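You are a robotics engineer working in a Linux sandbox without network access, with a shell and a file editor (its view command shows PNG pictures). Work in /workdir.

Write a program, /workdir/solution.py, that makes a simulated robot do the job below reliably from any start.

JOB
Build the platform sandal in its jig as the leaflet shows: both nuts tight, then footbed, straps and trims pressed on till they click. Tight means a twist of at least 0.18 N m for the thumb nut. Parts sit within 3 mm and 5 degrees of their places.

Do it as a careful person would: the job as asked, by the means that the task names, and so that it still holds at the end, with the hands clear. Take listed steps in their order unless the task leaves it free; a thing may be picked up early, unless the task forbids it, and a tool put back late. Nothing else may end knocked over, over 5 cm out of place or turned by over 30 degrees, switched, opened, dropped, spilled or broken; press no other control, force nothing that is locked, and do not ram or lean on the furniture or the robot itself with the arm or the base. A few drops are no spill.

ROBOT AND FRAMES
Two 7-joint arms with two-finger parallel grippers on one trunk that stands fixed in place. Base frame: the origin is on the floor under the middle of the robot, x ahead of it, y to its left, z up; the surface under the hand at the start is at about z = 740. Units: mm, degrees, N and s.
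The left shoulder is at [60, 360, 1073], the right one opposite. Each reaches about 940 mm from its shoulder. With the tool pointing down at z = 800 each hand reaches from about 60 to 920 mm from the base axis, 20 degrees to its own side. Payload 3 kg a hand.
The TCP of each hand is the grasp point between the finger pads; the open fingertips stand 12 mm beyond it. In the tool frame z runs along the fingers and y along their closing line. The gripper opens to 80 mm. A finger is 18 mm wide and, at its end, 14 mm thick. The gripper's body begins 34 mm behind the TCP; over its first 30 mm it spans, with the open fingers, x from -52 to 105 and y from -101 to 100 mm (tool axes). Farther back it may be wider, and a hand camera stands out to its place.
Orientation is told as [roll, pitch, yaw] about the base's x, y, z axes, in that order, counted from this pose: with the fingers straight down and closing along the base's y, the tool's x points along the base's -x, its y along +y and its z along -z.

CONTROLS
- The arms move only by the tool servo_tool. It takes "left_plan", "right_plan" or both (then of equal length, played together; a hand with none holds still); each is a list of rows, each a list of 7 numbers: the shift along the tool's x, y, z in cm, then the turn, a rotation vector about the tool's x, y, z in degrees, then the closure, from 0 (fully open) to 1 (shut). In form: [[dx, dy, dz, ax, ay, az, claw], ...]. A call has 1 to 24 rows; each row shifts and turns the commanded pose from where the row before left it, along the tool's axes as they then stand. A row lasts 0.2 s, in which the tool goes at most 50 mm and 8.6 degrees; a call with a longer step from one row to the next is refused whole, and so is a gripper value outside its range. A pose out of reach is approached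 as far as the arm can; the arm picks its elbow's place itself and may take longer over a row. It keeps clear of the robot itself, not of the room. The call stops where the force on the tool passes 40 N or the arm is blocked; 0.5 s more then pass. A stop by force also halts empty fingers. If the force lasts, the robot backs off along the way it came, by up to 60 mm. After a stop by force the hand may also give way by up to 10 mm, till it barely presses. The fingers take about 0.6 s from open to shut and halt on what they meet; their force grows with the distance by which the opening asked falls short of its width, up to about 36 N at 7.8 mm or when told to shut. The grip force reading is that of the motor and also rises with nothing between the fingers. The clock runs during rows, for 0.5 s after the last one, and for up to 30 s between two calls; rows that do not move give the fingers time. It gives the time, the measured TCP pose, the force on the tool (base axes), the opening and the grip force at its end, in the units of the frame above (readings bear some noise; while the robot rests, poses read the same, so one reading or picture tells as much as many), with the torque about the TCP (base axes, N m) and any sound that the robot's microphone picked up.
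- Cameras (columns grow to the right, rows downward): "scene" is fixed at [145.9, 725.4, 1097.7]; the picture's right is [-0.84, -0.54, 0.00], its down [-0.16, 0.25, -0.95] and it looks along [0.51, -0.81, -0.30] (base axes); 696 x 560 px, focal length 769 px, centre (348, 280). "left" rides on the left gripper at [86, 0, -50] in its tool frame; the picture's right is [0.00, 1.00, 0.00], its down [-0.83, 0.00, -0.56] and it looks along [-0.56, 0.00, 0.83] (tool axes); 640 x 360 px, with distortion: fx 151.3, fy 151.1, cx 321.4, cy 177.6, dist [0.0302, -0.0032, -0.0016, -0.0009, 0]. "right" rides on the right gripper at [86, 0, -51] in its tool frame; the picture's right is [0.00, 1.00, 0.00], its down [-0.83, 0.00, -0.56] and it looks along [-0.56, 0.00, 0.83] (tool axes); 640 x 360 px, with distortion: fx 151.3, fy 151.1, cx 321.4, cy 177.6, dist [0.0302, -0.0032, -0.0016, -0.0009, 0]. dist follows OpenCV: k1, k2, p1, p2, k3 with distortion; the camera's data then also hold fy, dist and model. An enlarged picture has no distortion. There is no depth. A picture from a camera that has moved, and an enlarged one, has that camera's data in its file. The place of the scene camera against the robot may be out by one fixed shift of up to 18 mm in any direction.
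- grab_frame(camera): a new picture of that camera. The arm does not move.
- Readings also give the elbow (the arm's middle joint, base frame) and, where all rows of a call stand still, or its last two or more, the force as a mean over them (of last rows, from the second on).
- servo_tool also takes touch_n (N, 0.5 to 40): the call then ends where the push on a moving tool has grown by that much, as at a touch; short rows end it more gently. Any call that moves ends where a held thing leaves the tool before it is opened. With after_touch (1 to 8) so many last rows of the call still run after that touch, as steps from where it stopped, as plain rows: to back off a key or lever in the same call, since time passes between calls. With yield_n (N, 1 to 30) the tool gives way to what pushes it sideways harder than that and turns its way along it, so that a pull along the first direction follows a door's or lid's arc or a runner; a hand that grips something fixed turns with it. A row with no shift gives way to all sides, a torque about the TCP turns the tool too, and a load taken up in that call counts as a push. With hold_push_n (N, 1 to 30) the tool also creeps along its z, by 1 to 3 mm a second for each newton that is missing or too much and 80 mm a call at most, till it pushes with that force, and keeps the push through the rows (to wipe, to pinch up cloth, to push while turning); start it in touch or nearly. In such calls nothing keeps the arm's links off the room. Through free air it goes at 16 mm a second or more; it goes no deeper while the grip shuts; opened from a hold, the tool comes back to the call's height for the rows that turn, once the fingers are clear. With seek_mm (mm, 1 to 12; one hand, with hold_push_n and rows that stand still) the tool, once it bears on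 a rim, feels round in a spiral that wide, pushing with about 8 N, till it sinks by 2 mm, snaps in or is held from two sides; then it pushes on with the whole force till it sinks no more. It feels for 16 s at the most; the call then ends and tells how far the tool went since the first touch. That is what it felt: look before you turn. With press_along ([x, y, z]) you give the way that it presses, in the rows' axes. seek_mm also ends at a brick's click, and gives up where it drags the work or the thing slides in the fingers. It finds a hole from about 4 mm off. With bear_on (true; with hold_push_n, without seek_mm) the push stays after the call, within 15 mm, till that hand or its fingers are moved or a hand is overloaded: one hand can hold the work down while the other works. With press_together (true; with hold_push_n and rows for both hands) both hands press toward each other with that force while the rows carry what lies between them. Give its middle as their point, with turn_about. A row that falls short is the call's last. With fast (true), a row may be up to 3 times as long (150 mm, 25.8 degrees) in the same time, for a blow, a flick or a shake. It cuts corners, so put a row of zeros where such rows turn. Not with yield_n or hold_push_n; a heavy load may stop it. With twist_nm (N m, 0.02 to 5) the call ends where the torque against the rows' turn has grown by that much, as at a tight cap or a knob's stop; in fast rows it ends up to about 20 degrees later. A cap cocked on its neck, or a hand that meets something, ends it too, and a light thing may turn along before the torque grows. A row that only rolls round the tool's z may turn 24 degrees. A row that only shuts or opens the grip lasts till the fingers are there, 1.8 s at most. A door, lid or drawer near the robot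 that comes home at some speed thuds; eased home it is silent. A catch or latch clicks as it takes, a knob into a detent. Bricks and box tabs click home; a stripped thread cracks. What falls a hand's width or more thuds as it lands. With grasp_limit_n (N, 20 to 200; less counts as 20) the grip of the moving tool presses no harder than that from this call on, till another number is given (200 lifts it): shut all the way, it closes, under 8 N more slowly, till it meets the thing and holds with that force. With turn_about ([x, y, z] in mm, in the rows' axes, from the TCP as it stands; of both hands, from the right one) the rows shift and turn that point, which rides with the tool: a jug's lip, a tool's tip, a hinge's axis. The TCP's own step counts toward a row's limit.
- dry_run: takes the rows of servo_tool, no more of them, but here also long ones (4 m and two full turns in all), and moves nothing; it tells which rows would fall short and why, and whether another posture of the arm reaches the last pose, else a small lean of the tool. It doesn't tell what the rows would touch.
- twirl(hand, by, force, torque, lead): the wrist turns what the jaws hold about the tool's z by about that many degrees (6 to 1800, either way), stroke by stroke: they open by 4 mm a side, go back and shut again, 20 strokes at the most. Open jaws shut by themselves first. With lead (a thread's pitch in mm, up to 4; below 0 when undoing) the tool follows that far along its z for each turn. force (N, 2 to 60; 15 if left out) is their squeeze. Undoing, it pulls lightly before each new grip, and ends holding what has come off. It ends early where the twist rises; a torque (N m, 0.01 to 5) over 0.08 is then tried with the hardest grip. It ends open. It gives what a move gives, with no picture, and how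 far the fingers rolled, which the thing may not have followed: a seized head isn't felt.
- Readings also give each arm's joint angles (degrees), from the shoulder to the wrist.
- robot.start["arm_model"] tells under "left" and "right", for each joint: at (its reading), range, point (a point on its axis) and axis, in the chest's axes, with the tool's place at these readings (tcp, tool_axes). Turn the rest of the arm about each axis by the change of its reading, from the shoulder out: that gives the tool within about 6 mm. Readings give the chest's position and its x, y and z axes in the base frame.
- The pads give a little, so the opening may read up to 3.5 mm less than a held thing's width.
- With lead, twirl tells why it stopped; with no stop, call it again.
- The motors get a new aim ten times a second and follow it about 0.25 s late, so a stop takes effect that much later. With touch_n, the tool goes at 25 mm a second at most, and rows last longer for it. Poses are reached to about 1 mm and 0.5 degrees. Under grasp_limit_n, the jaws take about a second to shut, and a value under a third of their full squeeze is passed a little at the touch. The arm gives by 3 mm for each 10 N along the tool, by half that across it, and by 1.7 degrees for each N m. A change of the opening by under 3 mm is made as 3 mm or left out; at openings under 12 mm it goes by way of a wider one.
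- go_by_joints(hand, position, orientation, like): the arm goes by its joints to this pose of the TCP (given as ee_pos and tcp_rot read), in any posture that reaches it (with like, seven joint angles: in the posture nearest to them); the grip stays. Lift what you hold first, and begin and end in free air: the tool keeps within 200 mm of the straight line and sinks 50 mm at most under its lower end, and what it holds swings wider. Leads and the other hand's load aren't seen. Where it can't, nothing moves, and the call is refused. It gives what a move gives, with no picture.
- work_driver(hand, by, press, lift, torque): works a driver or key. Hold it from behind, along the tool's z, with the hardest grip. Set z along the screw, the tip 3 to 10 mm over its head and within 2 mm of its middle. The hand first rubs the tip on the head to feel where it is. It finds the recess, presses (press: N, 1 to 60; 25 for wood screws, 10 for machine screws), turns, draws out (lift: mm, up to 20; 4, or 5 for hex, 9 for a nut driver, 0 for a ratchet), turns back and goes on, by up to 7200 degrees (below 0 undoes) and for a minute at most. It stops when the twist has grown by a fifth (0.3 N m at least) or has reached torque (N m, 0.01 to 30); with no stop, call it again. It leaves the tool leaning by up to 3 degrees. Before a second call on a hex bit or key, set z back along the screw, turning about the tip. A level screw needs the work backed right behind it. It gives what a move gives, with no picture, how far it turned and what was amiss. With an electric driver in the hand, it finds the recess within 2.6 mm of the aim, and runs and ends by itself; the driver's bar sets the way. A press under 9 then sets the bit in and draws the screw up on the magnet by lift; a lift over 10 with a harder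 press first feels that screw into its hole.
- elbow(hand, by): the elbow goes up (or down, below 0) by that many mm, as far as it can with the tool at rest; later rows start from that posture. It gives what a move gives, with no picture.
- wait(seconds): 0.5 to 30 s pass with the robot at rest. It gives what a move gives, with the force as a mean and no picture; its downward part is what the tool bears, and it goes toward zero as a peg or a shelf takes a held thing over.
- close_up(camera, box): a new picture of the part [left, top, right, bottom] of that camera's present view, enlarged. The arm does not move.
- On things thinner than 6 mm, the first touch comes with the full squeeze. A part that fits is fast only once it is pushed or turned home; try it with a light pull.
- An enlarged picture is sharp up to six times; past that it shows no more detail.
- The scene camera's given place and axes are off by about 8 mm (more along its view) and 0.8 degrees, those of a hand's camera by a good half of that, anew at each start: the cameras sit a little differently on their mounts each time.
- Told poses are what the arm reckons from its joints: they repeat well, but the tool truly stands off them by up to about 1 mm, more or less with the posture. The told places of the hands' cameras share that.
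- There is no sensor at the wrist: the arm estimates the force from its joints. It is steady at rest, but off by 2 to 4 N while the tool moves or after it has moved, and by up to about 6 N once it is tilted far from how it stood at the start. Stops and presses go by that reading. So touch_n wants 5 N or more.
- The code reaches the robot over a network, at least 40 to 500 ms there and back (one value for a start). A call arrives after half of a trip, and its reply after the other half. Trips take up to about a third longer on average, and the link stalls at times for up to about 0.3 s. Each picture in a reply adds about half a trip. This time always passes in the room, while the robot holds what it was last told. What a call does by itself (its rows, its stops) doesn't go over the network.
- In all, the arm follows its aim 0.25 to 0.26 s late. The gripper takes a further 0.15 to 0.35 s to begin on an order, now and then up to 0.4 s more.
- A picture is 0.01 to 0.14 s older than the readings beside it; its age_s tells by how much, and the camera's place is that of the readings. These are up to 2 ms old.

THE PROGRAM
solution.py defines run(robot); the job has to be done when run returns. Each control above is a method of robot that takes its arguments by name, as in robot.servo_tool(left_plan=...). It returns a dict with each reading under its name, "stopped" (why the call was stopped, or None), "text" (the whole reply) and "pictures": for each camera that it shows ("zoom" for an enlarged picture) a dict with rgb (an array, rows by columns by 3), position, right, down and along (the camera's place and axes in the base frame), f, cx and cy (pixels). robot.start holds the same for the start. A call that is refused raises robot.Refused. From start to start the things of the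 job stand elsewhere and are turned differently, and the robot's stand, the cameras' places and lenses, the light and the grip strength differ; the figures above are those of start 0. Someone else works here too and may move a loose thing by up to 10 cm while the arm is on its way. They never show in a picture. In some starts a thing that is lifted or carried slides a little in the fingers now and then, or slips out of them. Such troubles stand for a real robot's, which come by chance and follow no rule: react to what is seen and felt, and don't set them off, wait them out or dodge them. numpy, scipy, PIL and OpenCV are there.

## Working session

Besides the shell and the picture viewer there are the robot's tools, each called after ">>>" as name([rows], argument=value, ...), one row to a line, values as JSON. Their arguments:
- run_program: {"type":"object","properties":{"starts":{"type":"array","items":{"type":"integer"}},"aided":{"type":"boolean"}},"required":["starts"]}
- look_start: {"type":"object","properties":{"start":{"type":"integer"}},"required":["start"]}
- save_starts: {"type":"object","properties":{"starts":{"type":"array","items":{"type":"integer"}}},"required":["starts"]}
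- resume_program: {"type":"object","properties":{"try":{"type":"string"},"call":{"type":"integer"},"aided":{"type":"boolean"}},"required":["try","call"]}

Start 0 reads:
clock: 0.0
left_ee_pos: [499.8, 228.9, 1055.4]
left_tcp_rot: [0.0, 0.0, 0.0]
left_ft_force: [0.0, 0.0, 0.0]
left_ft_torque: [0.0, 0.0, 0.0]
left_grip_width: 80.2
left_gripper_force: 0.1
left_joint angles: [8.5, -14.2, 7.8, 136.6, 2.2, 57.5, 14.9]
left_elbow: [60.1, 348.9, 1399.0]
right_ee_pos: [491.9, -192.2, 1063.7]
right_tcp_rot: [-0.1, 0.0, 0.2]
right_ft_force: [0.0, 0.0, 0.0]
right_ft_torque: [0.0, 0.0, 0.0]
right_grip_width: 80.2
right_gripper_force: 0.1
right_joint angles: [12.9, -14.0, 7.9, 135.1, 2.2, 58.9, 19.3]
right_elbow: [60.0, -348.0, 1398.8]
chest position: [0.2, 0.1, 1073.1]
chest axes: [[1.0, 0.0004, 0.0], [-0.0004, 1.0, 0.0], [0.0, 0.0, 1.0]]
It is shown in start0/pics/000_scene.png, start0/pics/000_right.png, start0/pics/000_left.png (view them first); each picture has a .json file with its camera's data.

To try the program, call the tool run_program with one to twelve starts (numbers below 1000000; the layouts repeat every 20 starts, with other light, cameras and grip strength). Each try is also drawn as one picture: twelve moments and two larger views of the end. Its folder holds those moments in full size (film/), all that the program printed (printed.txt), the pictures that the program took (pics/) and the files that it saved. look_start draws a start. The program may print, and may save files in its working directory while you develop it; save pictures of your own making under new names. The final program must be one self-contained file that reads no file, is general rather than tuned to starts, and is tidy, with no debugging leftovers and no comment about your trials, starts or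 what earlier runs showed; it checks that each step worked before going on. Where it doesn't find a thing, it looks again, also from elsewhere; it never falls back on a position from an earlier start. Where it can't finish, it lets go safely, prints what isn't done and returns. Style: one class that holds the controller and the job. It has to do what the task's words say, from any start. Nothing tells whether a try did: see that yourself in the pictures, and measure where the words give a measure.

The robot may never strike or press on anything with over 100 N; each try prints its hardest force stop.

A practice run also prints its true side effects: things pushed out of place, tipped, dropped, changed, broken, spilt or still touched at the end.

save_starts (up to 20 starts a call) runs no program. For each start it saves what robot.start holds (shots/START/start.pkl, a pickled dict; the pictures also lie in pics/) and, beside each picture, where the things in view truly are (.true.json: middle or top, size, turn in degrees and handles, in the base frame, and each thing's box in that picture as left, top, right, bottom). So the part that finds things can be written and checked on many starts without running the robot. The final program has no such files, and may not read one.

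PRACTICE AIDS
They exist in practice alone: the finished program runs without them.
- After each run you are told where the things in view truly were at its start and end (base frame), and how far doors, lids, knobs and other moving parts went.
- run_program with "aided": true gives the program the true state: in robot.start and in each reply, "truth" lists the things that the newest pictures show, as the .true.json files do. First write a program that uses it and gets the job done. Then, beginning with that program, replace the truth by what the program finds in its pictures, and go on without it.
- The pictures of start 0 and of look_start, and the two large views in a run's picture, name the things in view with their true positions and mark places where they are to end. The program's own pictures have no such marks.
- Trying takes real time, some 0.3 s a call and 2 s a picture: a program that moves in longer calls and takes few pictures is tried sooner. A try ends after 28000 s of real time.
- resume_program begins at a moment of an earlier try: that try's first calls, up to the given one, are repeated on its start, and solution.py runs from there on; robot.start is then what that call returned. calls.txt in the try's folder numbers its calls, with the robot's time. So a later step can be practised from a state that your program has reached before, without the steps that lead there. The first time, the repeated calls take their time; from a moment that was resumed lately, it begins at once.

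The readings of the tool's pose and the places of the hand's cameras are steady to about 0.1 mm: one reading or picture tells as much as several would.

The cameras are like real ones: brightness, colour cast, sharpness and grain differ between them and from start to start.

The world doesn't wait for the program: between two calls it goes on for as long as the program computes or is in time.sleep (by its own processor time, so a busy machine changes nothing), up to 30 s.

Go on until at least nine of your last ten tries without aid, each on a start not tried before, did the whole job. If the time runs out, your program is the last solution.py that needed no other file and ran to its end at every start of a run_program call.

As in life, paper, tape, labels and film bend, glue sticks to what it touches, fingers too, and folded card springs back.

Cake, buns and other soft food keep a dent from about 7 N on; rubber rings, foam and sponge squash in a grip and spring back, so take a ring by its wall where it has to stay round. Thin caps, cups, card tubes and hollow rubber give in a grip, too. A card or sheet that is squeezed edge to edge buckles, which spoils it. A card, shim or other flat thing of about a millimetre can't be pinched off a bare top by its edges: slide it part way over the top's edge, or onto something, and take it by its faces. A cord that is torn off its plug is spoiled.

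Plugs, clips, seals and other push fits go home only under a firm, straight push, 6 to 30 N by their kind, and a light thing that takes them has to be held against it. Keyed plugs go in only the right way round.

```bash
cd /workdir; ls -laR . | head -50; cat start0/pics/*.json; nproc; free -g; python3 -V
```

```text
.:
total 16
drwxr-xr-x  4 agent agent 4096 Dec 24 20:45 .
drwxr-xr-x 22 root  root  4096 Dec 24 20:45 ..
drwxr-xr-x  2 agent agent 4096 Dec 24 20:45 pics
drwxr-xr-x  3 agent agent 4096 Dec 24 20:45 start0

./pics:
total 8
drwxr-xr-x 2 agent agent 4096 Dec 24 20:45 .
drwxr-xr-x 4 agent agent 4096 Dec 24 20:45 ..

./start0:
total 12
drwxr-xr-x 3 agent agent 4096 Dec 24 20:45 .
drwxr-xr-x 4 agent agent 4096 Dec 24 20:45 ..
drwxr-xr-x 2 agent agent 4096 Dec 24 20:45 pics

./start0/pics:
total 1184
drwxr-xr-x 2 agent agent   4096 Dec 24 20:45 .
drwxr-xr-x 3 agent agent   4096 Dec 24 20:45 ..
-rw-r--r-- 1 agent agent    273 Jan  1  1970 000_left.json
-rw-r--r-- 1 agent agent 333941 Jan  1  1970 000_left.png
-rw-r--r-- 1 agent agent    274 Jan  1  1970 000_right.json
-rw-r--r-- 1 agent agent 320790 Jan  1  1970 000_right.png
-rw-r--r-- 1 agent agent    197 Jan  1  1970 000_scene.json
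-rw-r--r-- 1 agent agent 532479 Jan  1  1970 000_scene.png
{"position": [413.9, 228.4, 1106.5], "right": [0.0009, 1.0, 0.0009], "down": [0.8266, -0.0011, 0.5628], "along": [0.5628, 0.0003, -0.8266], "f": 151.3, "cx": 321.4, "cy": 177.6, "fy": 151.1, "dist": [0.0302, -0.0032, -0.0016, -0.0009, 0], "model": "radial", "age_s": 0.051}{"position": [405.8, -192.5, 1113.7], "right": [-0.0028, 1.0, -0.001], "down": [0.8268, 0.0029, 0.5625], "along": [0.5625, 0.0008, -0.8268], "f": 151.3, "cx": 321.4, "cy": 177.6, "fy": 151.1, "dist": [0.0302, -0.0032, -0.0016, -0.0009, 0], "model": "radial", "age_s": 0.031}{"position": [145.9, 725.4, 1097.7], "right": [-0.8438, -0.5366, 0.0], "down": [-0.1597, 0.2511, -0.9547], "along": [0.5123, -0.8056, -0.2976], "f": 769.3, "cx": 348.0, "cy": 280.0, "age_s": 0.049}2
               total        used        free      shared  buff/cache   available
Mem:               3           0           3           0           0           3
Swap:              0           0           0
Python 3.13.15
```

View /workdir/start0/pics/000_scene.png

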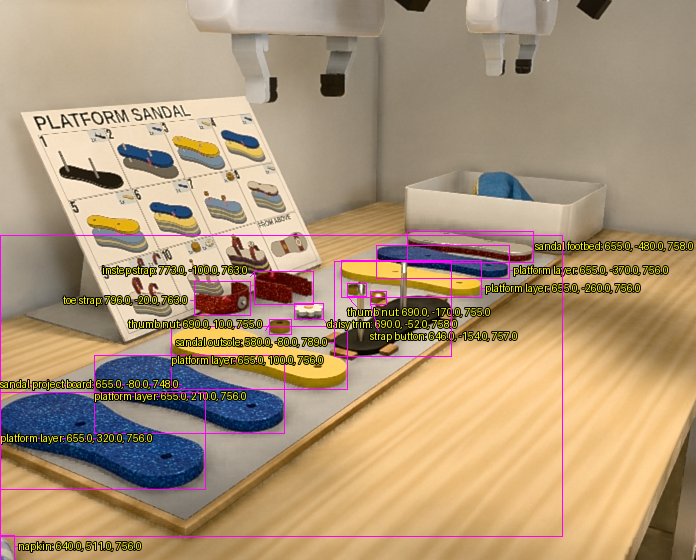

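View /workdir/start0/pics/000_right.png

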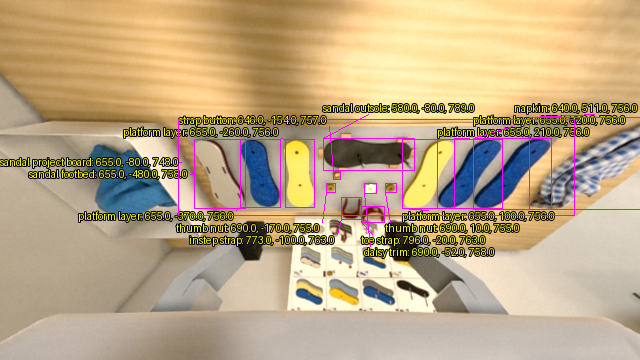

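View /workdir/start0/pics/000_left.png

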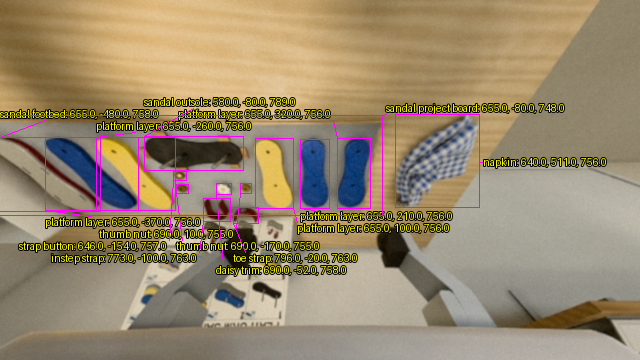

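>>> save_starts(starts=[0,1,2,3,4,5,6,7,8,9,10,11,12,13,14,15,16,17,18,19])

```text
shots/0: start.pkl, pics/000_scene.true.json, pics/000_right.true.json, pics/000_left.true.json
shots/1: start.pkl, pics/000_scene.true.json, pics/000_right.true.json, pics/000_left.true.json
shots/2: start.pkl, pics/000_scene.true.json, pics/000_right.true.json, pics/000_left.true.json
shots/3: start.pkl, pics/000_scene.true.json, pics/000_right.true.json, pics/000_left.true.json
shots/4: start.pkl, pics/000_scene.true.json, pics/000_right.true.json, pics/000_left.true.json
shots/5: start.pkl, pics/000_scene.true.json, pics/000_right.true.json, pics/000_left.true.json
shots/6: start.pkl, pics/000_scene.true.json, pics/000_right.true.json, pics/000_left.true.json
shots/7: start.pkl, pics/000_scene.true.json, pics/000_right.true.json, pics/000_left.true.json
shots/8: start.pkl, pics/000_scene.true.json, pics/000_right.true.json, pics/000_left.true.json
shots/9: start.pkl, pics/000_scene.true.json, pics/000_right.true.json, pics/000_left.true.json
shots/10: start.pkl, pics/000_scene.true.json, pics/000_right.true.json, pics/000_left.true.json
shots/11: start.pkl, pics/000_scene.true.json, pics/000_right.true.json, pics/000_left.true.json
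shots/12: start.pkl, pics/000_scene.true.json, pics/000_right.true.json, pics/000_left.true.json
shots/13: start.pkl, pics/000_scene.true.json, pics/000_right.true.json, pics/000_left.true.json
shots/14: start.pkl, pics/000_scene.true.json, pics/000_right.true.json, pics/000_left.true.json
shots/15: start.pkl, pics/000_scene.true.json, pics/000_right.true.json, pics/000_left.true.json
shots/16: start.pkl, pics/000_scene.true.json, pics/000_right.true.json, pics/000_left.true.json
shots/17: start.pkl, pics/000_scene.true.json, pics/000_right.true.json, pics/000_left.true.json
shots/18: start.pkl, pics/000_scene.true.json, pics/000_right.true.json, pics/000_left.true.json
shots/19: start.pkl, pics/000_scene.true.json, pics/000_right.true.json, pics/000_left.true.json
```

>>> look_start(start=1)

```text
clock: 0.0
left_ee_pos: [634.7, 282.7, 994.7]
left_tcp_rot: [0.0, 0.0, 0.0]
left_ft_force: [0.0, 0.0, 0.0]
left_ft_torque: [0.0, 0.0, 0.0]
left_grip_width: 80.0
left_gripper_force: 0.0
left_joint angles: [5.6, 10.1, 2.1, 117.3, -0.5, 52.6, 8.0]
left_elbow: [196.1, 344.1, 1370.1]
right_ee_pos: [559.4, -307.3, 1050.6]
right_tcp_rot: [0.0, 0.0, 0.0]
right_ft_force: [0.0, 0.0, 0.0]
right_ft_torque: [0.0, 0.0, 0.0]
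right_grip_width: 80.0
right_gripper_force: 0.1
right_joint angles: [2.8, -6.4, 3.2, 129.2, 0.4, 57.2, 5.7]
right_elbow: [106.1, -352.9, 1396.0]
chest position: [0.1, -0.0, 1072.9]
chest axes: [[1.0, 0.0, 0.0], [0.0, 1.0, 0.0], [0.0, 0.0, 1.0]]
pictures: runs/002_start1/pics/000_scene.png, runs/002_start1/pics/000_right.png, runs/002_start1/pics/000_left.png
```

```bash
cd /workdir; cat shots/0/pics/000_right.true.json | python3 -m json.tool | tr -d ' \n' | sed 's/},{/},\n{/g'; echo; python3 -c "
import pickle
s=pickle.load(open('shots/0/start.pkl','rb'))
for k,v in s.items():
    if k=='pictures':
        for c,p in v.items(): print(c,{a:(b.shape if a=='rgb' else b) for a,b in p.items()})
    else: print(k,':',v)
"; pip list 2>/dev/null
```

```text
{"time_s":0.0,"things":[{"name":"platformlayer","centre":[655.0,210.0,756.0],"size":[224.0,82.0,12.0],"yaw":0.0,"tilt":0,"foot_top_z":[750.0,762.0],"box":[437,139,502,208]},
{"name":"platformlayer","centre":[655.0,-260.0,756.0],"size":[224.0,82.0,12.0],"yaw":0.0,"tilt":0,"foot_top_z":[750.0,762.0],"box":[285,139,314,207]},
{"name":"platformlayer","centre":[655.0,-370.0,756.0],"size":[224.0,82.0,12.0],"yaw":0.0,"tilt":0,"foot_top_z":[750.0,762.0],"box":[240,139,280,207]},
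{"name":"platformlayer","centre":[655.0,100.0,756.0],"size":[224.0,82.0,12.0],"yaw":0.0,"tilt":0,"foot_top_z":[750.0,762.0],"box":[402,139,454,208]},
{"name":"platformlayer","centre":[655.0,320.0,756.0],"size":[224.0,82.0,12.0],"yaw":0.0,"tilt":0,"foot_top_z":[750.0,762.0],"box":[473,138,551,209]},
{"name":"thumbnut","centre":[690.0,10.0,755.0],"size":[26.0,26.0,10.0],"yaw":90.0,"tilt":0,"foot_top_z":[750.0,760.0],"box":[385,183,396,192]},
{"name":"thumbnut","centre":[690.0,-170.0,755.0],"size":[26.0,26.0,10.0],"yaw":90.0,"tilt":0,"foot_top_z":[750.0,760.0],"box":[326,183,335,192]},
{"name":"sandalfootbed","centre":[655.0,-480.0,758.0],"size":[224.0,82.0,16.0],"yaw":0.0,"tilt":0,"foot_top_z":[750.0,766.0],"box":[194,139,245,208]},
{"name":"toestrap","centre":[796.0,-20.0,763.0],"size":[26.0,71.0,57.0],"yaw":-24.0,"tilt":90,"foot_top_z":[750.0,776.0],"box":[361,206,384,222]},
{"name":"instepstrap","centre":[773.0,-100.0,763.0],"size":[26.0,56.0,83.0],"yaw":-179.0,"tilt":90,"foot_top_z":[750.0,776.0],"box":[341,197,361,219]},
{"name":"daisytrim","centre":[690.0,-52.0,758.0],"size":[38.0,38.0,16.0],"yaw":90.0,"tilt":0,"foot_top_z":[750.0,765.0],"box":[364,183,376,193]},
{"name":"strapbutton","centre":[646.0,-154.0,757.0],"size":[22.0,22.0,14.0],"yaw":84.0,"tilt":0,"foot_top_z":[750.0,764.0],"box":[333,171,340,179]},
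{"name":"sandaloutsole","centre":[580.0,-80.0,789.0],"size":[224.0,82.0,78.0],"yaw":-90.0,"tilt":0,"foot_top_z":[750.0,828.0],"box":[323,138,414,170]},
{"name":"sandalprojectboard","centre":[655.0,-80.0,748.0],"size":[900.0,300.0,16.0],"yaw":-90.0,"tilt":0,"foot_top_z":[740.0,756.0],"box":[178,119,574,215]},
{"name":"napkin","centre":[640.0,511.0,756.0],"corners":[[495.0,549.0,746.0],[652.0,445.0,741.0],[776.0,510.0,741.0],[656.0,633.0,741.0]],"top_z":797.0,"own_corners":[[776.0,510.0,741.0],[677.0,470.0,742.0],[550.0,572.0,741.0],[656.0,633.0,741.0]],"lies_open":0.31,"box":[529,117,660,209]}]}
stopped : None
text : clock: 0.0
left_ee_pos: [499.8, 228.9, 1055.4]
left_tcp_rot: [0.0, 0.0, 0.0]
left_ft_force: [0.0, 0.0, 0.0]
left_ft_torque: [0.0, 0.0, 0.0]
left_grip_width: 80.2
left_gripper_force: 0.1
left_joint angles: [8.5, -14.2, 7.8, 136.6, 2.2, 57.5, 14.9]
left_elbow: [60.1, 348.9, 1399.0]
right_ee_pos: [491.9, -192.2, 1063.7]
right_tcp_rot: [-0.1, 0.0, 0.2]
right_ft_force: [0.0, 0.0, 0.0]
right_ft_torque: [0.0, 0.0, 0.0]
right_grip_width: 80.2
right_gripper_force: 0.1
right_joint angles: [12.9, -14.0, 7.9, 135.1, 2.2, 58.9, 19.3]
right_elbow: [60.0, -348.0, 1398.8]
chest position: [0.2, 0.1, 1073.1]
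chest axes: [[1.0, 0.0004, 0.0], [-0.0004, 1.0, 0.0], [0.0, 0.0, 1.0]]
clock : 0.0
left_ee_pos : [499.8, 228.9, 1055.4]
left_tcp_rot : [0.0, 0.0, 0.0]
left_ft_force : [0.0, 0.0, 0.0]
left_ft_torque : [0.0, 0.0, 0.0]
left_grip_width : 80.2
left_gripper_force : 0.1
left_joint angles : [8.5, -14.2, 7.8, 136.6, 2.2, 57.5, 14.9]
left_elbow : [60.1, 348.9, 1399.0]
right_ee_pos : [491.9, -192.2, 1063.7]
right_tcp_rot : [-0.1, 0.0, 0.2]
right_ft_force : [0.0, 0.0, 0.0]
right_ft_torque : [0.0, 0.0, 0.0]
right_grip_width : 80.2
right_gripper_force : 0.1
right_joint angles : [12.9, -14.0, 7.9, 135.1, 2.2, 58.9, 19.3]
right_elbow : [60.0, -348.0, 1398.8]
chest position : [0.2, 0.1, 1073.1]
chest axes : [[1.0, 0.0004, 0.0], [-0.0004, 1.0, 0.0], [0.0, 0.0, 1.0]]
scene {'position': array([ 145.9,  725.4, 1097.7]), 'right': array([-0.8438, -0.5366,  0.    ]), 'down': array([-0.1597,  0.2511, -0.9547]), 'along': array([ 0.5123, -0.8056, -0.2976]), 'f': 769.3, 'cx': 348.0, 'cy': 280.0, 'age_s': 0.049, 'rgb': (560, 696, 3)}
right {'position': array([ 405.8, -192.5, 1113.7]), 'right': array([-0.0028,  1.    , -0.001 ]), 'down': array([0.8268, 0.0029, 0.5625]), 'along': array([ 5.625e-01,  8.000e-04, -8.268e-01]), 'f': 151.3, 'cx': 321.4, 'cy': 177.6, 'fy': 151.1, 'dist': array([ 0.0302, -0.0032, -0.0016, -0.0009,  0.    ]), 'model': 'radial', 'age_s': 0.031, 'rgb': (360, 640, 3)}
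left {'position': array([ 413.9,  228.4, 1106.5]), 'right': array([9.e-04, 1.e+00, 9.e-04]), 'down': array([ 0.8266, -0.0011,  0.5628]), 'along': array([ 5.628e-01,  3.000e-04, -8.266e-01]), 'f': 151.3, 'cx': 321.4, 'cy': 177.6, 'fy': 151.1, 'dist': array([ 0.0302, -0.0032, -0.0016, -0.0009,  0.    ]), 'model': 'radial', 'age_s': 0.051, 'rgb': (360, 640, 3)}
arm_model : {'left': {'at': [8.54, -14.21, 7.78, 136.62, 2.24, 57.5, 14.86], 'range': [[-164.0, 164.0], [-99.0, 99.0], [-164.0, 164.0], [6.0, 174.0], [-164.0, 164.0], [-33.0, 179.0], [-209.0, 119.0]], 'point': [[60.0, 360.0, 0.0], [60.0, 360.0, 0.0], [-16.7, 371.5, 306.3], [60.0, 348.7, 326.4], [414.9, 251.1, 189.5], [414.9, 251.1, 189.5], [500.0, 228.5, 82.4]], 'axis': [[0.0, 0.0, -1.0], [0.1485, 0.9889, 0.0], [0.2427, -0.0365, -0.9694], [0.2769, 0.9603, 0.0332], [-0.815, 0.2164, 0.5376], [0.2568, 0.9665, 0.0002], [0.0004, -0.0003, 1.0]], 'slides': [False, False, False, False, False, False, False], 'tcp': [499.9, 228.6, -17.6], 'tool_axes': [[-1.0, 0.0004, 0.0004], [0.0004, 1.0, 0.0003], [-0.0004, 0.0003, -1.0]]}, 'right': {'at': [12.94, -13.98, 7.92, 135.1, 2.15, 58.85, 19.35], 'range': [[-164.0, 164.0], [-99.0, 99.0], [-164.0, 164.0], [6.0, 174.0], [-164.0, 164.0], [-33.0, 179.0], [-209.0, 119.0]], 'point': [[60.0, -360.0, 0.0], [60.0, -360.0, 0.0], [-14.4, -377.1, 306.6], [60.3, -348.3, 326.4], [409.1, -221.5, 197.8], [409.1, -221.5, 197.8], [492.0, -192.3, 90.7]], 'axis': [[0.0, 0.0, 1.0], [-0.224, 0.9746, 0.0], [-0.2355, -0.0541, 0.9704], [-0.3522, 0.9353, -0.0333], [0.8063, 0.2851, -0.5183], [-0.334, 0.9426, -0.0012], [-0.0008, -0.0015, -1.0]], 'slides': [False, False, False, False, False, False, False], 'tcp': [491.9, -192.4, -9.3], 'tool_axes': [[-1.0, -0.0029, 0.0008], [-0.0029, 1.0, -0.0015], [-0.0008, -0.0015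, -1.0]]}}
```

```bash
cd /workdir; python3 -c "
from PIL import Image
ims=[Image.open(f'shots/{i}/pics/000_scene.png') for i in range(20)]
print([i.size for i in ims])
for k in range(0,20,6):
    W=Image.new('RGB',(696*3,560*2))
    for j,im in enumerate(ims[k:k+6]):
        W.paste(im,((j%3)*696,(j//3)*560))
    W.save(f'pics/m{k}.png')
"
```

```text
[(696, 560), (696, 560), (696, 560), (696, 560), (696, 560), (696, 560), (696, 560), (696, 560), (696, 560), (696, 560), (696, 560), (696, 560), (696, 560), (696, 560), (696, 560), (696, 560), (696, 560), (696, 560), (696, 560), (696, 560)]
```

View /workdir/pics/m0.png

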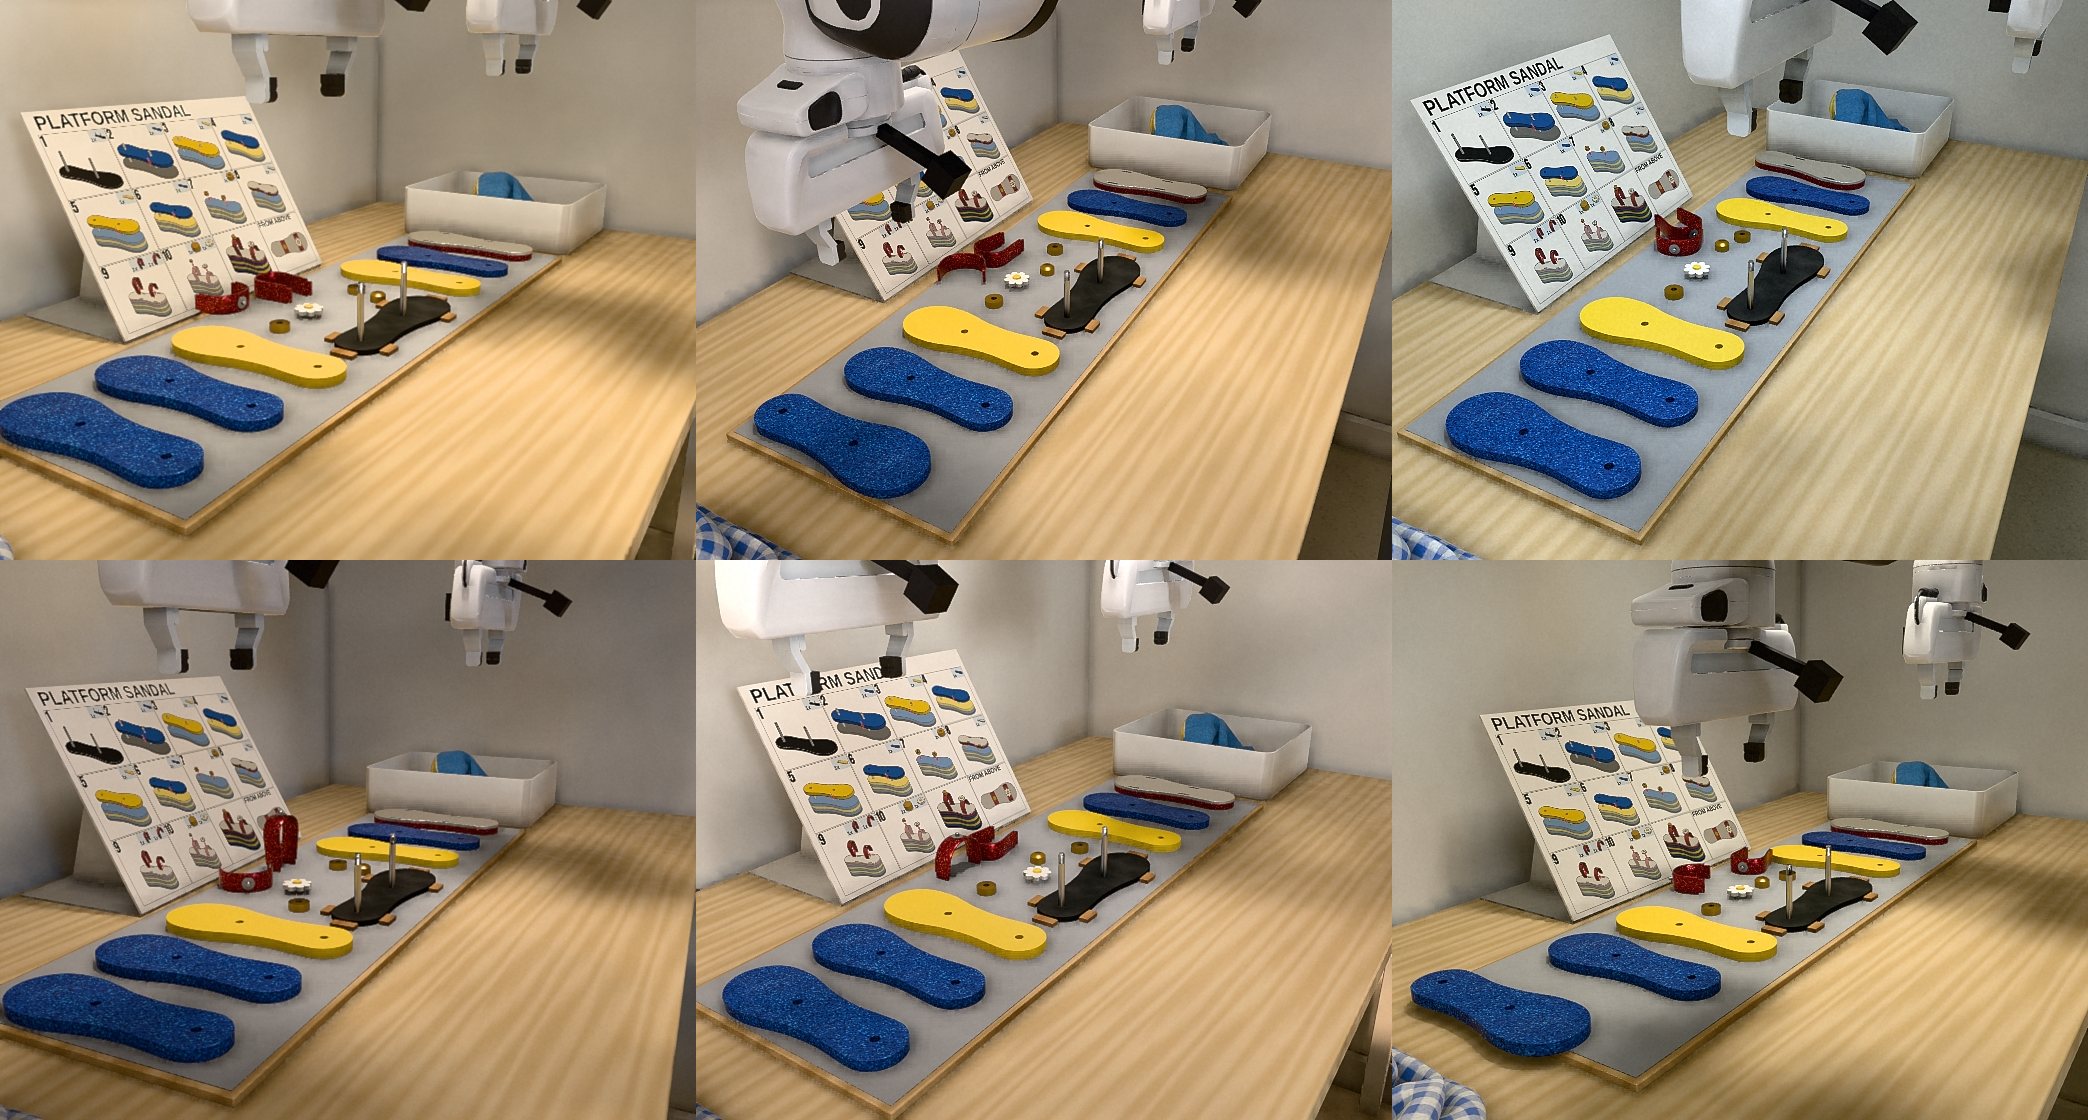

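View /workdir/pics/m6.png

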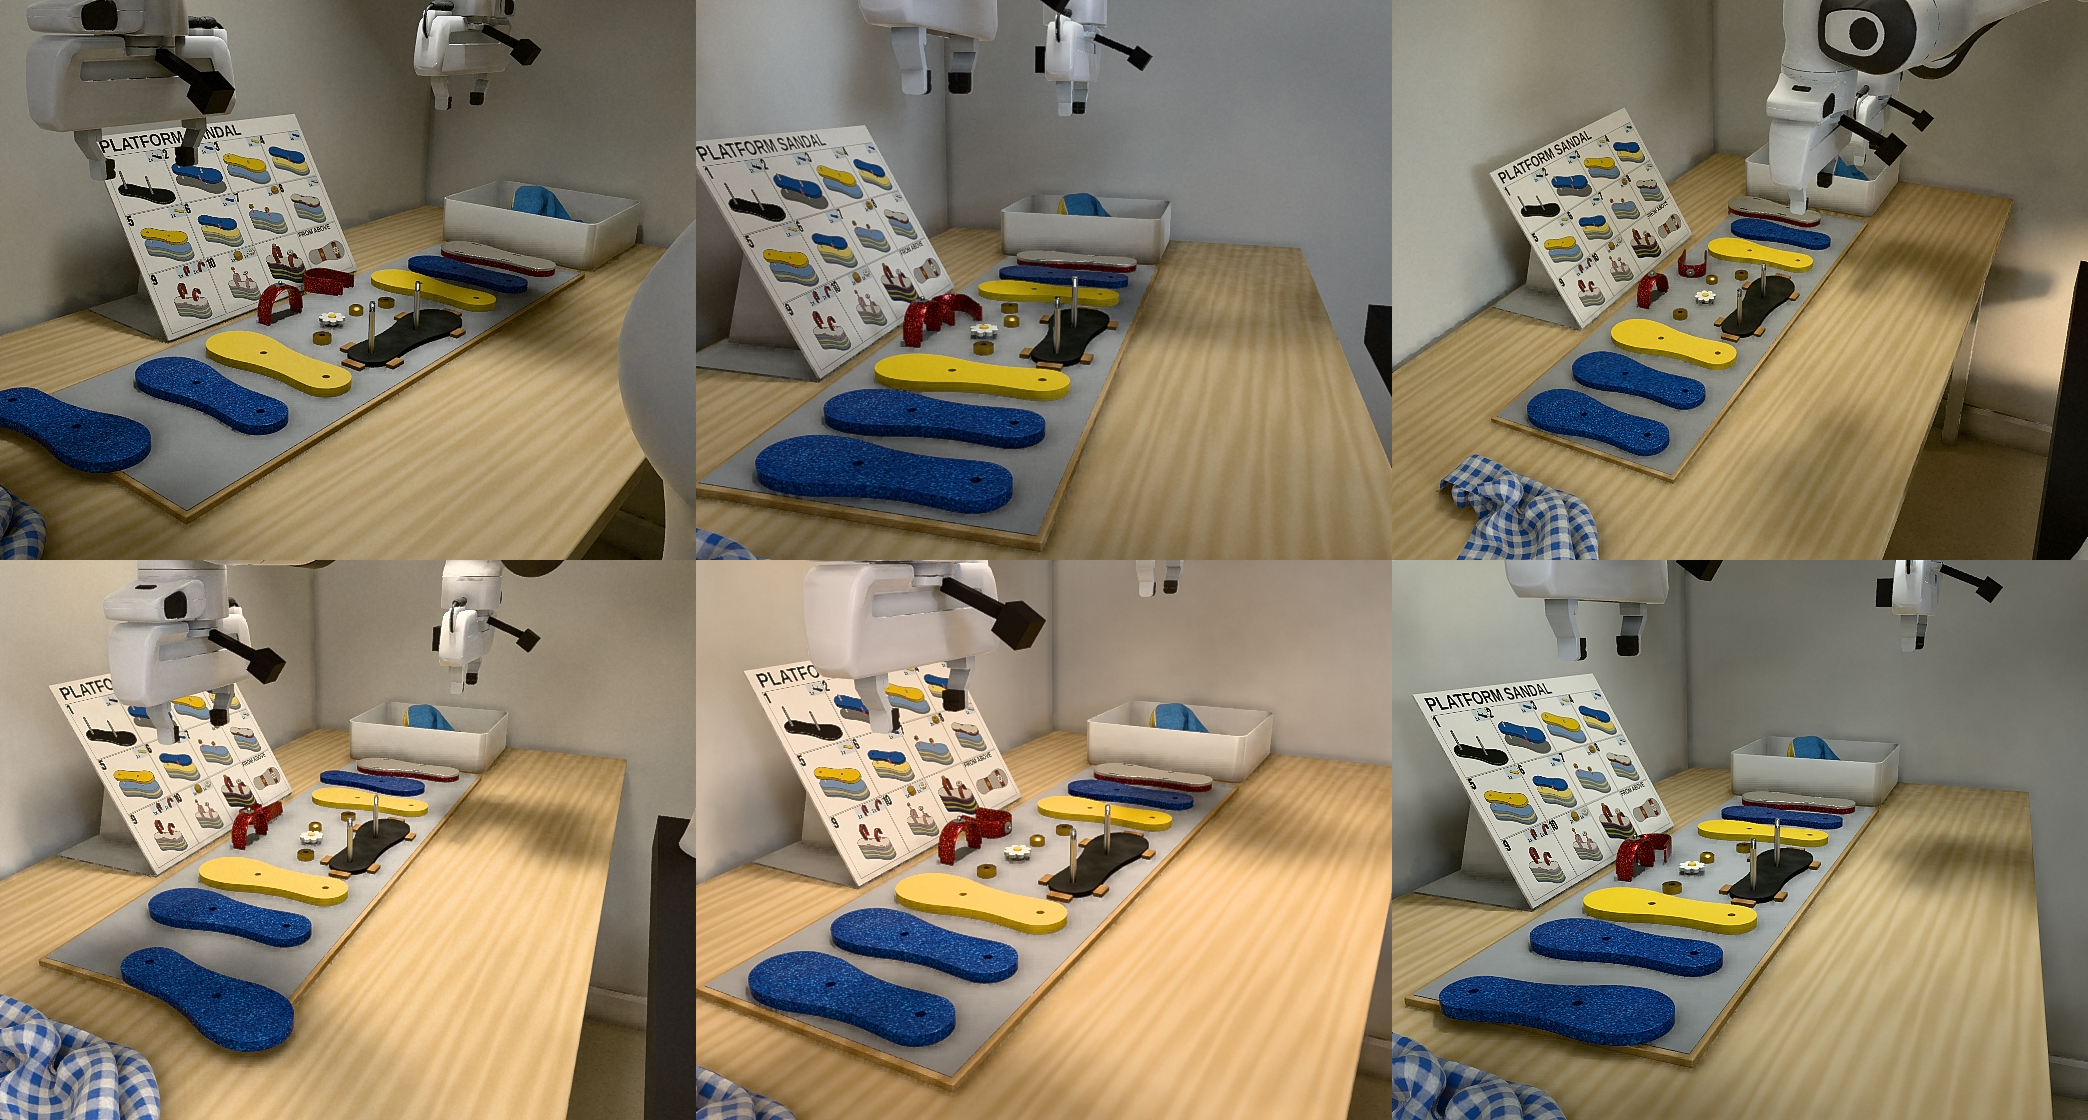

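```bash
cd /workdir; python3 -c "
import json,pickle
for i in range(20):
    T={}
    for c in ['scene','left','right']:
        for t in json.load(open(f'shots/{i}/pics/000_{c}.true.json'))['things']:
            T[(t['name'],tuple(t['centre']))]=t
    s=pickle.load(open(f'shots/{i}/start.pkl','rb'))
    print('---',i,s['left_ee_pos'],s['right_ee_pos'],s['chest position'],s['pictures']['scene']['position'])
    print('; '.join(f\"{t['name'][:8]}{t['name'][-3:]} {[int(x) for x in t['centre']]} {t.get('yaw')}\" for k,t in sorted(T.items())))
" | sed 's/\.0//g; s/, /,/g' | head -24
```

```text
--- 0 [499.8,228.9,1055.4] [491.9,-192.2,1063.7] [0.2,0.1,1073.1] [ 145.9  725.4 1097.7]
daisy trrim [690,-52,758] 90; instep srap [773,-100,763] -179; napkinkin [640,511,756] None; platformyer [655,-370,756] 0; platformyer [655,-260,756] 0; platformyer [655,100,756] 0; platformyer [655,210,756] 0; platformyer [655,320,756] 0; sandal fbed [655,-480,758] 0; sandal oole [580,-80,789] -90; sandal pard [655,-80,748] -90; strap buton [646,-154,757] 84; thumb nunut [690,-170,755] 90; thumb nunut [690,10,755] 90; toe strarap [796,-20,763] -24
--- 1 [634.7,282.7,994.7] [559.4,-307.3,1050.6] [0.1,-0,1072.9] [ 211.4  703.7 1277.9]
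daisy trrim [690,-52,758] 90; instep srap [763,-111,763] -108; napkinkin [641,511,756] None; platformyer [655,-370,756] 0; platformyer [655,-260,756] 0; platformyer [655,100,756] 0; platformyer [655,210,756] 0; platformyer [682,325,756] 179; sandal fbed [655,-480,758] 0; sandal oole [580,-80,789] -90; sandal pard [655,-80,748] -90; strap buton [668,-104,757] 0; thumb nunut [690,-170,755] 90; thumb nunut [690,10,755] 90; toe strarap [776,-42,763] -50
--- 2 [574.8,145.4,1094.1] [429.7,-282.1,1061.5] [-0,-0.1,1072.9] [ 323.4  673.1 1280.3]
daisy trrim [790,-102,758] 90; instep srap [879,-205,763] -29; platformyer [755,-420,756] 0; platformyer [755,-310,756] 0; platformyer [755,50,756] 0; platformyer [755,160,756] 0; platformyer [755,270,756] 0; sandal fbed [796,-529,758] 174; sandal oole [680,-130,789] -90; strap buton [796,-188,757] 176; thumb nunut [783,-230,755] -93; thumb nunut [790,-40,755] 90; toe strarap [854,-155,763] 146
--- 3 [598.6,295.6,1047.6] [521.1,-221.1,1043.6] [-0,0.1,1072.9] [ 232.8  820.1 1068.9]
daisy trrim [690,-2,758] 90; instep srap [763,-88,791] 0; napkinkin [641,561,756] None; platformyer [655,-320,756] 0; platformyer [655,-210,756] 0; platformyer [655,150,756] 0; platformyer [655,260,756] 0; platformyer [655,370,756] 0; sandal fbed [655,-430,758] 0; sandal oole [580,-30,789] -90; sandal pard [655,-30,748] -90; strap buton [648,-113,757] -85; thumb nunut [655,56,755] 175; thumb nunut [690,-120,755] 90; toe strarap [756,13,763] 162
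--- 4 [617.9,214,1073] [608.8,-306.9,1046.9] [0.1,-0.1,1073.1] [ 129.9  647.9 1173.9]
daisy trrim [657,-108,758] 165; instep srap [770,-151,763] -96; napkinkin [640,461,756] None; platformyer [655,-420,756] 0; platformyer [655,-310,756] 0; platformyer [655,50,756] 0; platformyer [655,160,756] 0; platformyer [655,270,756] 0; sandal fbed [655,-530,758] 0; sandal llet [925,-130,873] -90; sandal oole [580,-130,789] -90; sandal pard [655,-130,748] -90; strap buton [690,-158,757] 90; thumb nunut [661,-224,755] 88; thumb nunut [690,-40,755] 90; toe strarap [763,-72,778] 0
--- 5 [571.4,112.7,992.5] [539.5,-352.8,1028.7] [-0.1,-0.2,1073] [ 179.8  651.3 1101.6]
daisy trrim [740,-152,758] 90; instep srap [803,-273,763] -85; napkinkin [690,411,756] None; platformyer [705,-470,756] 0; platformyer [705,-360,756] 0; platformyer [705,0,756] 0; platformyer [705,110,756] 0; platformyer [749,254,756] 180; sandal fbed [705,-580,758] 0; sandal oole [630,-180,789] -90; sandal pard [705,-180,748] -90; strap buton [740,-208,757] 90; thumb nunut [727,-258,755] 43; thumb nunut [737,-79,755] -142; toe strarap [830,-149,763] 67
--- 6 [631.8,241.2,1037.4] [605.2,-278.7,1062.5] [-0.1,0,1072.9] [  67.8  656.5 1159.6]
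daisy trrim [690,-102,758] 90; instep srap [796,-212,763] -5; napkinkin [640,461,756] None; platformyer [655,-420,756] 0; platformyer [655,-310,756] 0; platformyer [655,50,756] 0; platformyer [655,160,756] 0; platformyer [716,308,756] -173; sandal fbed [655,-530,758] 0; sandal llet [925,-130,873] -90; sandal oole [580,-130,789] -90; sandal pard [655,-130,748] -90; strap buton [690,-158,757] 90; thumb nunut [661,-46,755] -21; thumb nunut [676,-215,755] 150; toe strarap [763,-72,778] 0
--- 7 [622.1,153.4,1075.4] [615.5,-332.4,1042.9] [0.1,-0,1072.9] [ 391.4  721.  1070.3]
daisy trrim [690,-152,758] 90; instep srap [756,-219,763] 142; napkinkin [640,411,756] None; platformyer [655,-470,756] 0; platformyer [655,-360,756] 0; platformyer [655,0,756] 0; platformyer [655,110,756] 0; platformyer [655,220,756] 0; sandal fbed [655,-580,758] 0; sandal llet [921,-184,873] -90; sandal oole [580,-180,789] -90; sandal pard [655,-180,748] -90; strap buton [669,-208,757] 60; thumb nunut [672,-96,755] -116; thumb nunut [690,-270,755] 90; toe strarap [763,-122,778] 0
--- 8 [506.2,214.5,1093.9] [560.4,-239.5,997.8] [0,-0.1,1073.1] [ 229.9 1074.4 1455.7]
daisy trrim [775,-8,758] 35; instep srap [852,-108,763] -77; platformyer [755,-320,756] 0; platformyer [755,-210,756] 0; platformyer [755,150,756] 0; platformyer [755,260,756] 0; platformyer [755,370,756] 0; sandal fbed [811,-421,758] -3; sandal oole [680,-30,789] -90; sandal pard [755,-30,748] -90; strap buton [796,-77,757] 100; thumb nunut [753,-118,755] -77; thumb nunut [790,60,755] 90; toe strarap [863,28,778] 0
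--- 9 [668.6,175.5,1001] [486,-291.3,990] [0.1,0.1,1072.9] [ 232.3  757.2 1166.1]
daisy trrim [673,-110,758] -4; instep srap [803,-168,761] -22; napkinkin [640,461,756] None; platformyer [592,307,756] 167; platformyer [655,-310,756] 0; platformyer [655,50,756] 0; platformyer [655,160,756] 0; platformyer [695,-423,756] 178; sandal fbed [655,-530,758] 0; sandal llet [925,-130,873] -90; sandal oole [580,-130,789] -90; sandal pard [655,-130,748] -90; strap buton [690,-158,757] 90; thumb nunut [653,-50,755] 30; thumb nunut [660,-228,755] 59; toe strarap [763,-72,778] 0
--- 10 [591.1,314.7,1020.2] [577.1,-207.9,1096.1] [-0.1,-0,1073] [ 211.2  794.5 1153.3]
daisy trrim [690,-2,758] 90; instep srap [782,-74,763] -7; napkinkin [640,561,756] None; platformyer [655,-320,756] 0; platformyer [655,-210,756] 0; platformyer [655,150,756] 0; platformyer [655,260,756] 0; platformyer [655,370,756] 0; sandal fbed [655,-430,758] 0; sandal oole [580,-30,789] -90; sandal pard [655,-30,748] -90; strap buton [690,-58,757] 90; thumb nunut [676,-117,755] 0; thumb nunut [697,66,755] 99; toe strarap [763,28,778] 0
--- 11 [673,180.3,1074] [472.7,-310.4,1067.2] [-0,-0,1073] [ 353.3  730.1 1102. ]
daisy trrim [740,-152,758] 90; instep srap [827,-203,763] 112; napkinkin [690,411,756] None; platformyer [702,245,756] -172; platformyer [705,-470,756] 0; platformyer [705,-360,756] 0; platformyer [705,0,756] 0; platformyer [705,110,756] 0; sandal fbed [705,-580,758] 0; sandal oole [630,-180,789] -90; sandal pard [705,-180,748] -90; strap buton [740,-208,757] 90; thumb nunut [705,-276,755] 19; thumb nunut [735,-75,755] -163; toe strarap [813,-122,778] 0
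```

```bash
cd /workdir; cat > lay.py <<'E'
import json,pickle
def things(i):
    T={}
    for c in ['scene','left','right']:
        for t in json.load(open(f'shots/{i}/pics/000_{c}.true.json'))['things']:
            T[(t['name'],tuple(t['centre']))]=t
    return [t for k,t in sorted(T.items())]
if __name__=='__main__':
  for i in range(20):
    T=things(i)
    o=[t for t in T if 'outsole' in t['name']][0]['centre']
    out=[]
    for t in T:
        c=[int(t['centre'][0]-o[0]),int(t['centre'][1]-o[1]),int(t['centre'][2])]
        n=t['name']
        if n in('napkin','sandal outsole','sandal project board'): continue
        if n in('platform layer','sandal footbed') and c[0]==75 and t['yaw']==0: continue
        if 'leaflet' in n:
            out.append(f"leaf{c}");continue
        if 'strap' in n and 'button' not in n: out.append(f"{n[:3].upper()}{c} y{t['yaw']:.0f} t{t['tilt']} top{t['foot_top_z'][1]:.0f}")
        elif n in('platform layer','sandal footbed'): out.append(f"{n[-5:]}{c[:2]} y{t['yaw']:.0f} t{t['tilt']}")
        else: out.append(f"{n[-4:]}{c[:2]}"+(f"T{t['tilt']}" if t.get('tilt') else ''))
    print(i,o[:2],' '.join(out).replace(', ',','))
E
python3 lay.py; python3 -c "
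from lay import *
for t in things(4):
    if 'leaf' in t['name'] or 'strap' in t['name']: print(t)
for t in things(3):
    if 'leaf' in t['name'] or 'strap' in t['name']: print(t)
print(set(t['name'] for i in range(20) for t in things(i)))
"
```

```text
0 [580.0, -80.0] trim[110,28] INS[193,-20,763] y-179 t90 top776 tton[66,-74]  nut[110,-90]  nut[110,90] TOE[216,60,763] y-24 t90 top776
1 [580.0, -80.0] trim[110,28] INS[183,-31,763] y-108 t90 top776 layer[102,405] y179 t0 tton[88,-24]  nut[110,-90]  nut[110,90] TOE[196,38,763] y-50 t90 top776
2 [680.0, -130.0] trim[110,28] INS[199,-75,763] y-29 t90 top776 otbed[116,-399] y174 t0 tton[116,-58]  nut[103,-100]  nut[110,90] TOE[174,-25,763] y146 t90 top776
3 [580.0, -30.0] trim[110,28] INS[183,-58,791] y0 t0 top833 tton[68,-83]  nut[75,86]  nut[110,-90] TOE[176,43,763] y162 t90 top776
4 [580.0, -130.0] trim[77,22] INS[190,-21,763] y-96 t90 top776 leaf[345,0,873] tton[110,-28]  nut[81,-94]  nut[110,90] TOE[183,58,778] y0 t0 top807
5 [630.0, -180.0] trim[110,28] INS[173,-93,763] y-85 t90 top776 layer[119,434] y180 t0 tton[110,-28]  nut[97,-78]  nut[107,101] TOE[200,31,763] y67 t90 top776
6 [580.0, -130.0] trim[110,28] INS[216,-82,763] y-5 t90 top776 layer[136,438] y-173 t0 leaf[345,0,873] tton[110,-28]  nut[81,84]  nut[96,-85] TOE[183,58,778] y0 t0 top807
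7 [580.0, -180.0] trim[110,28] INS[176,-39,763] y142 t90 top776 leaf[341,-4,873] tton[89,-28]  nut[92,84]  nut[110,-90] TOE[183,58,778] y0 t0 top807
8 [680.0, -30.0] trim[95,22] INS[172,-78,763] y-77 t90 top776 otbed[131,-391] y-3 t0 tton[116,-47]  nut[73,-88]  nut[110,90] TOE[183,58,778] y0 t0 top807
9 [580.0, -130.0] trim[93,20] INS[223,-38,761] y-22 t85 top784 layer[12,437] y167 t0 layer[115,-293] y178 t0 leaf[345,0,873] tton[110,-28]  nut[73,80]  nut[80,-98] TOE[183,58,778] y0 t0 top807
10 [580.0, -30.0] trim[110,28] INS[202,-44,763] y-7 t90 top776 tton[110,-28]  nut[96,-87]  nut[117,96] TOE[183,58,778] y0 t0 top807
11 [630.0, -180.0] trim[110,28] INS[197,-23,763] y112 t90 top776 layer[72,425] y-172 t0 tton[110,-28]  nut[75,-96]  nut[105,105] TOE[183,58,778] y0 t0 top807
12 [580.0, -80.0] trim[110,28] INS[157,-45,763] y-110 t90 top776 layer[125,413] y-3 t0 leaf[348,11,873] tton[68,-25]  nut[72,91]  nut[86,-82] TOE[187,106,763] y110 t90 top776
13 [580.0, -30.0] trim[110,28] INS[175,-87,763] y23 t90 top776 layer[95,417] y-171 t0 otbed[35,-393] y179 t0 leaf[349,-5,873] tton[80,-38]  nut[81,99]  nut[96,-109] TOE[211,53,763] y6 t90 top776
14 [580.0, -80.0] hirt[100,-615] trim[83,21] INS[189,-37,763] y-40 t90 top776 otbed[56,-404] y-175 t0 tton[86,-48]  nut[87,99]  nut[110,-90] TOE[183,58,778] y0 t0 top807
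15 [630.0, -80.0] trim[113,10] INS[187,-29,763] y79 t90 top776 leaf[345,0,873] tton[238,-237]  nut[83,74]  nut[116,-72] TOE[198,96,763] y-90 t90 top776
16 [580.0, -30.0] trim[99,38] INS[183,-58,791] y0 t0 top833 tton[114,-54]  nut[110,90]  nut[119,-99] TOE[197,78,763] y-161 t90 top776
17 [680.0, -80.0] trim[94,38] INS[154,-55,763] y150 t90 top776 layer[16,421] y177 t0 tton[97,-57]  nut[74,107]  nut[91,-107] TOE[167,42,763] y134 t90 top776
18 [630.0, -180.0] trim[91,39] INS[171,-2,763] y-4 t90 top776 tton[110,-28]  nut[110,-90]  nut[110,90] TOE[171,68,763] y51 t90 top776
19 [580.0, -130.0] trim[110,28] INS[175,40,763] y-59 t90 top776 otbed[42,-427] y1 t0 tton[71,-42]  nut[110,-90]  nut[110,90] TOE[190,102,763] y96 t90 top776
{'name': 'instep strap', 'centre': [770.0, -151.0, 763.0], 'size': [26.0, 56.0, 83.0], 'yaw': -96.0, 'tilt': 90, 'foot_top_z': [750.0, 776.0], 'box': [359, 171, 392, 193]}
{'name': 'sandal leaflet', 'centre': [925.0, -130.0, 873.0], 'size': [420.0, 193.0, 265.0], 'yaw': -90.0, 'tilt': 0, 'foot_top_z': [740.0, 1005.0], 'box': [303, 193, 497, 318]}
{'name': 'strap button', 'centre': [690.0, -158.0, 757.0], 'size': [22.0, 22.0, 14.0], 'yaw': 90.0, 'tilt': 0, 'foot_top_z': [750.0, 764.0], 'box': [374, 149, 384, 159]}
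{'name': 'toe strap', 'centre': [763.0, -72.0, 778.0], 'size': [26.0, 71.0, 57.0], 'yaw': 0.0, 'tilt': 0, 'foot_top_z': [750.0, 807.0], 'box': [391, 174, 423, 193]}
{'name': 'instep strap', 'centre': [763.0, -88.0, 791.0], 'size': [26.0, 56.0, 83.0], 'yaw': 0.0, 'tilt': 0, 'foot_top_z': [750.0, 833.0], 'box': [356, 199, 380, 225]}
{'name': 'strap button', 'centre': [648.0, -113.0, 757.0], 'size': [22.0, 22.0, 14.0], 'yaw': -85.0, 'tilt': 0, 'foot_top_z': [750.0, 764.0], 'box': [357, 166, 367, 174]}
{'name': 'toe strap', 'centre': [756.0, 13.0, 763.0], 'size': [26.0, 71.0, 57.0], 'yaw': 162.0, 'tilt': 90, 'foot_top_z': [750.0, 776.0], 'box': [385, 193, 410, 215]}
{'daisy trim', 'platform layer', 'instep strap', 'thumb nut', 'sandal leaflet', 'blue t-shirt', 'strap button', 'sandal project board', 'toe strap', 'sandal footbed', 'napkin', 'sandal outsole'}
```

```bash
cd /workdir; cat > solution.py <<'E'
import numpy as np
def run(robot):
    r=robot.close_up(camera='scene',box=[10,85,330,350])
    print(r['text'])
    print({k:(v.shape if k=='rgb' else v) for k,v in r['pictures']['zoom'].items()})
    r=robot.close_up(camera='scene',box=[20,100,170,240])
    r=robot.close_up(camera='scene',box=[150,100,300,240])
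    r=robot.close_up(camera='scene',box=[90,220,240,345])
    r=robot.close_up(camera='scene',box=[200,190,330,300])
    r=robot.close_up(camera='scene',box=[320,250,460,370])
    r=robot.close_up(camera='scene',box=[185,255,330,345])
    r=robot.close_up(camera='right',box=[310,125,420,230])
    print({k:(v.shape if k=='rgb' else v) for k,v in r['pictures']['zoom'].items()})
    r=robot.servo_tool(right_plan=[[0,0,0,0,0,0,0]])
    print(r['text'], r.keys(), r['pictures'].keys())
    print([a for a in dir(robot) if not a.startswith('_')])
E
```

```text
(no output)
```

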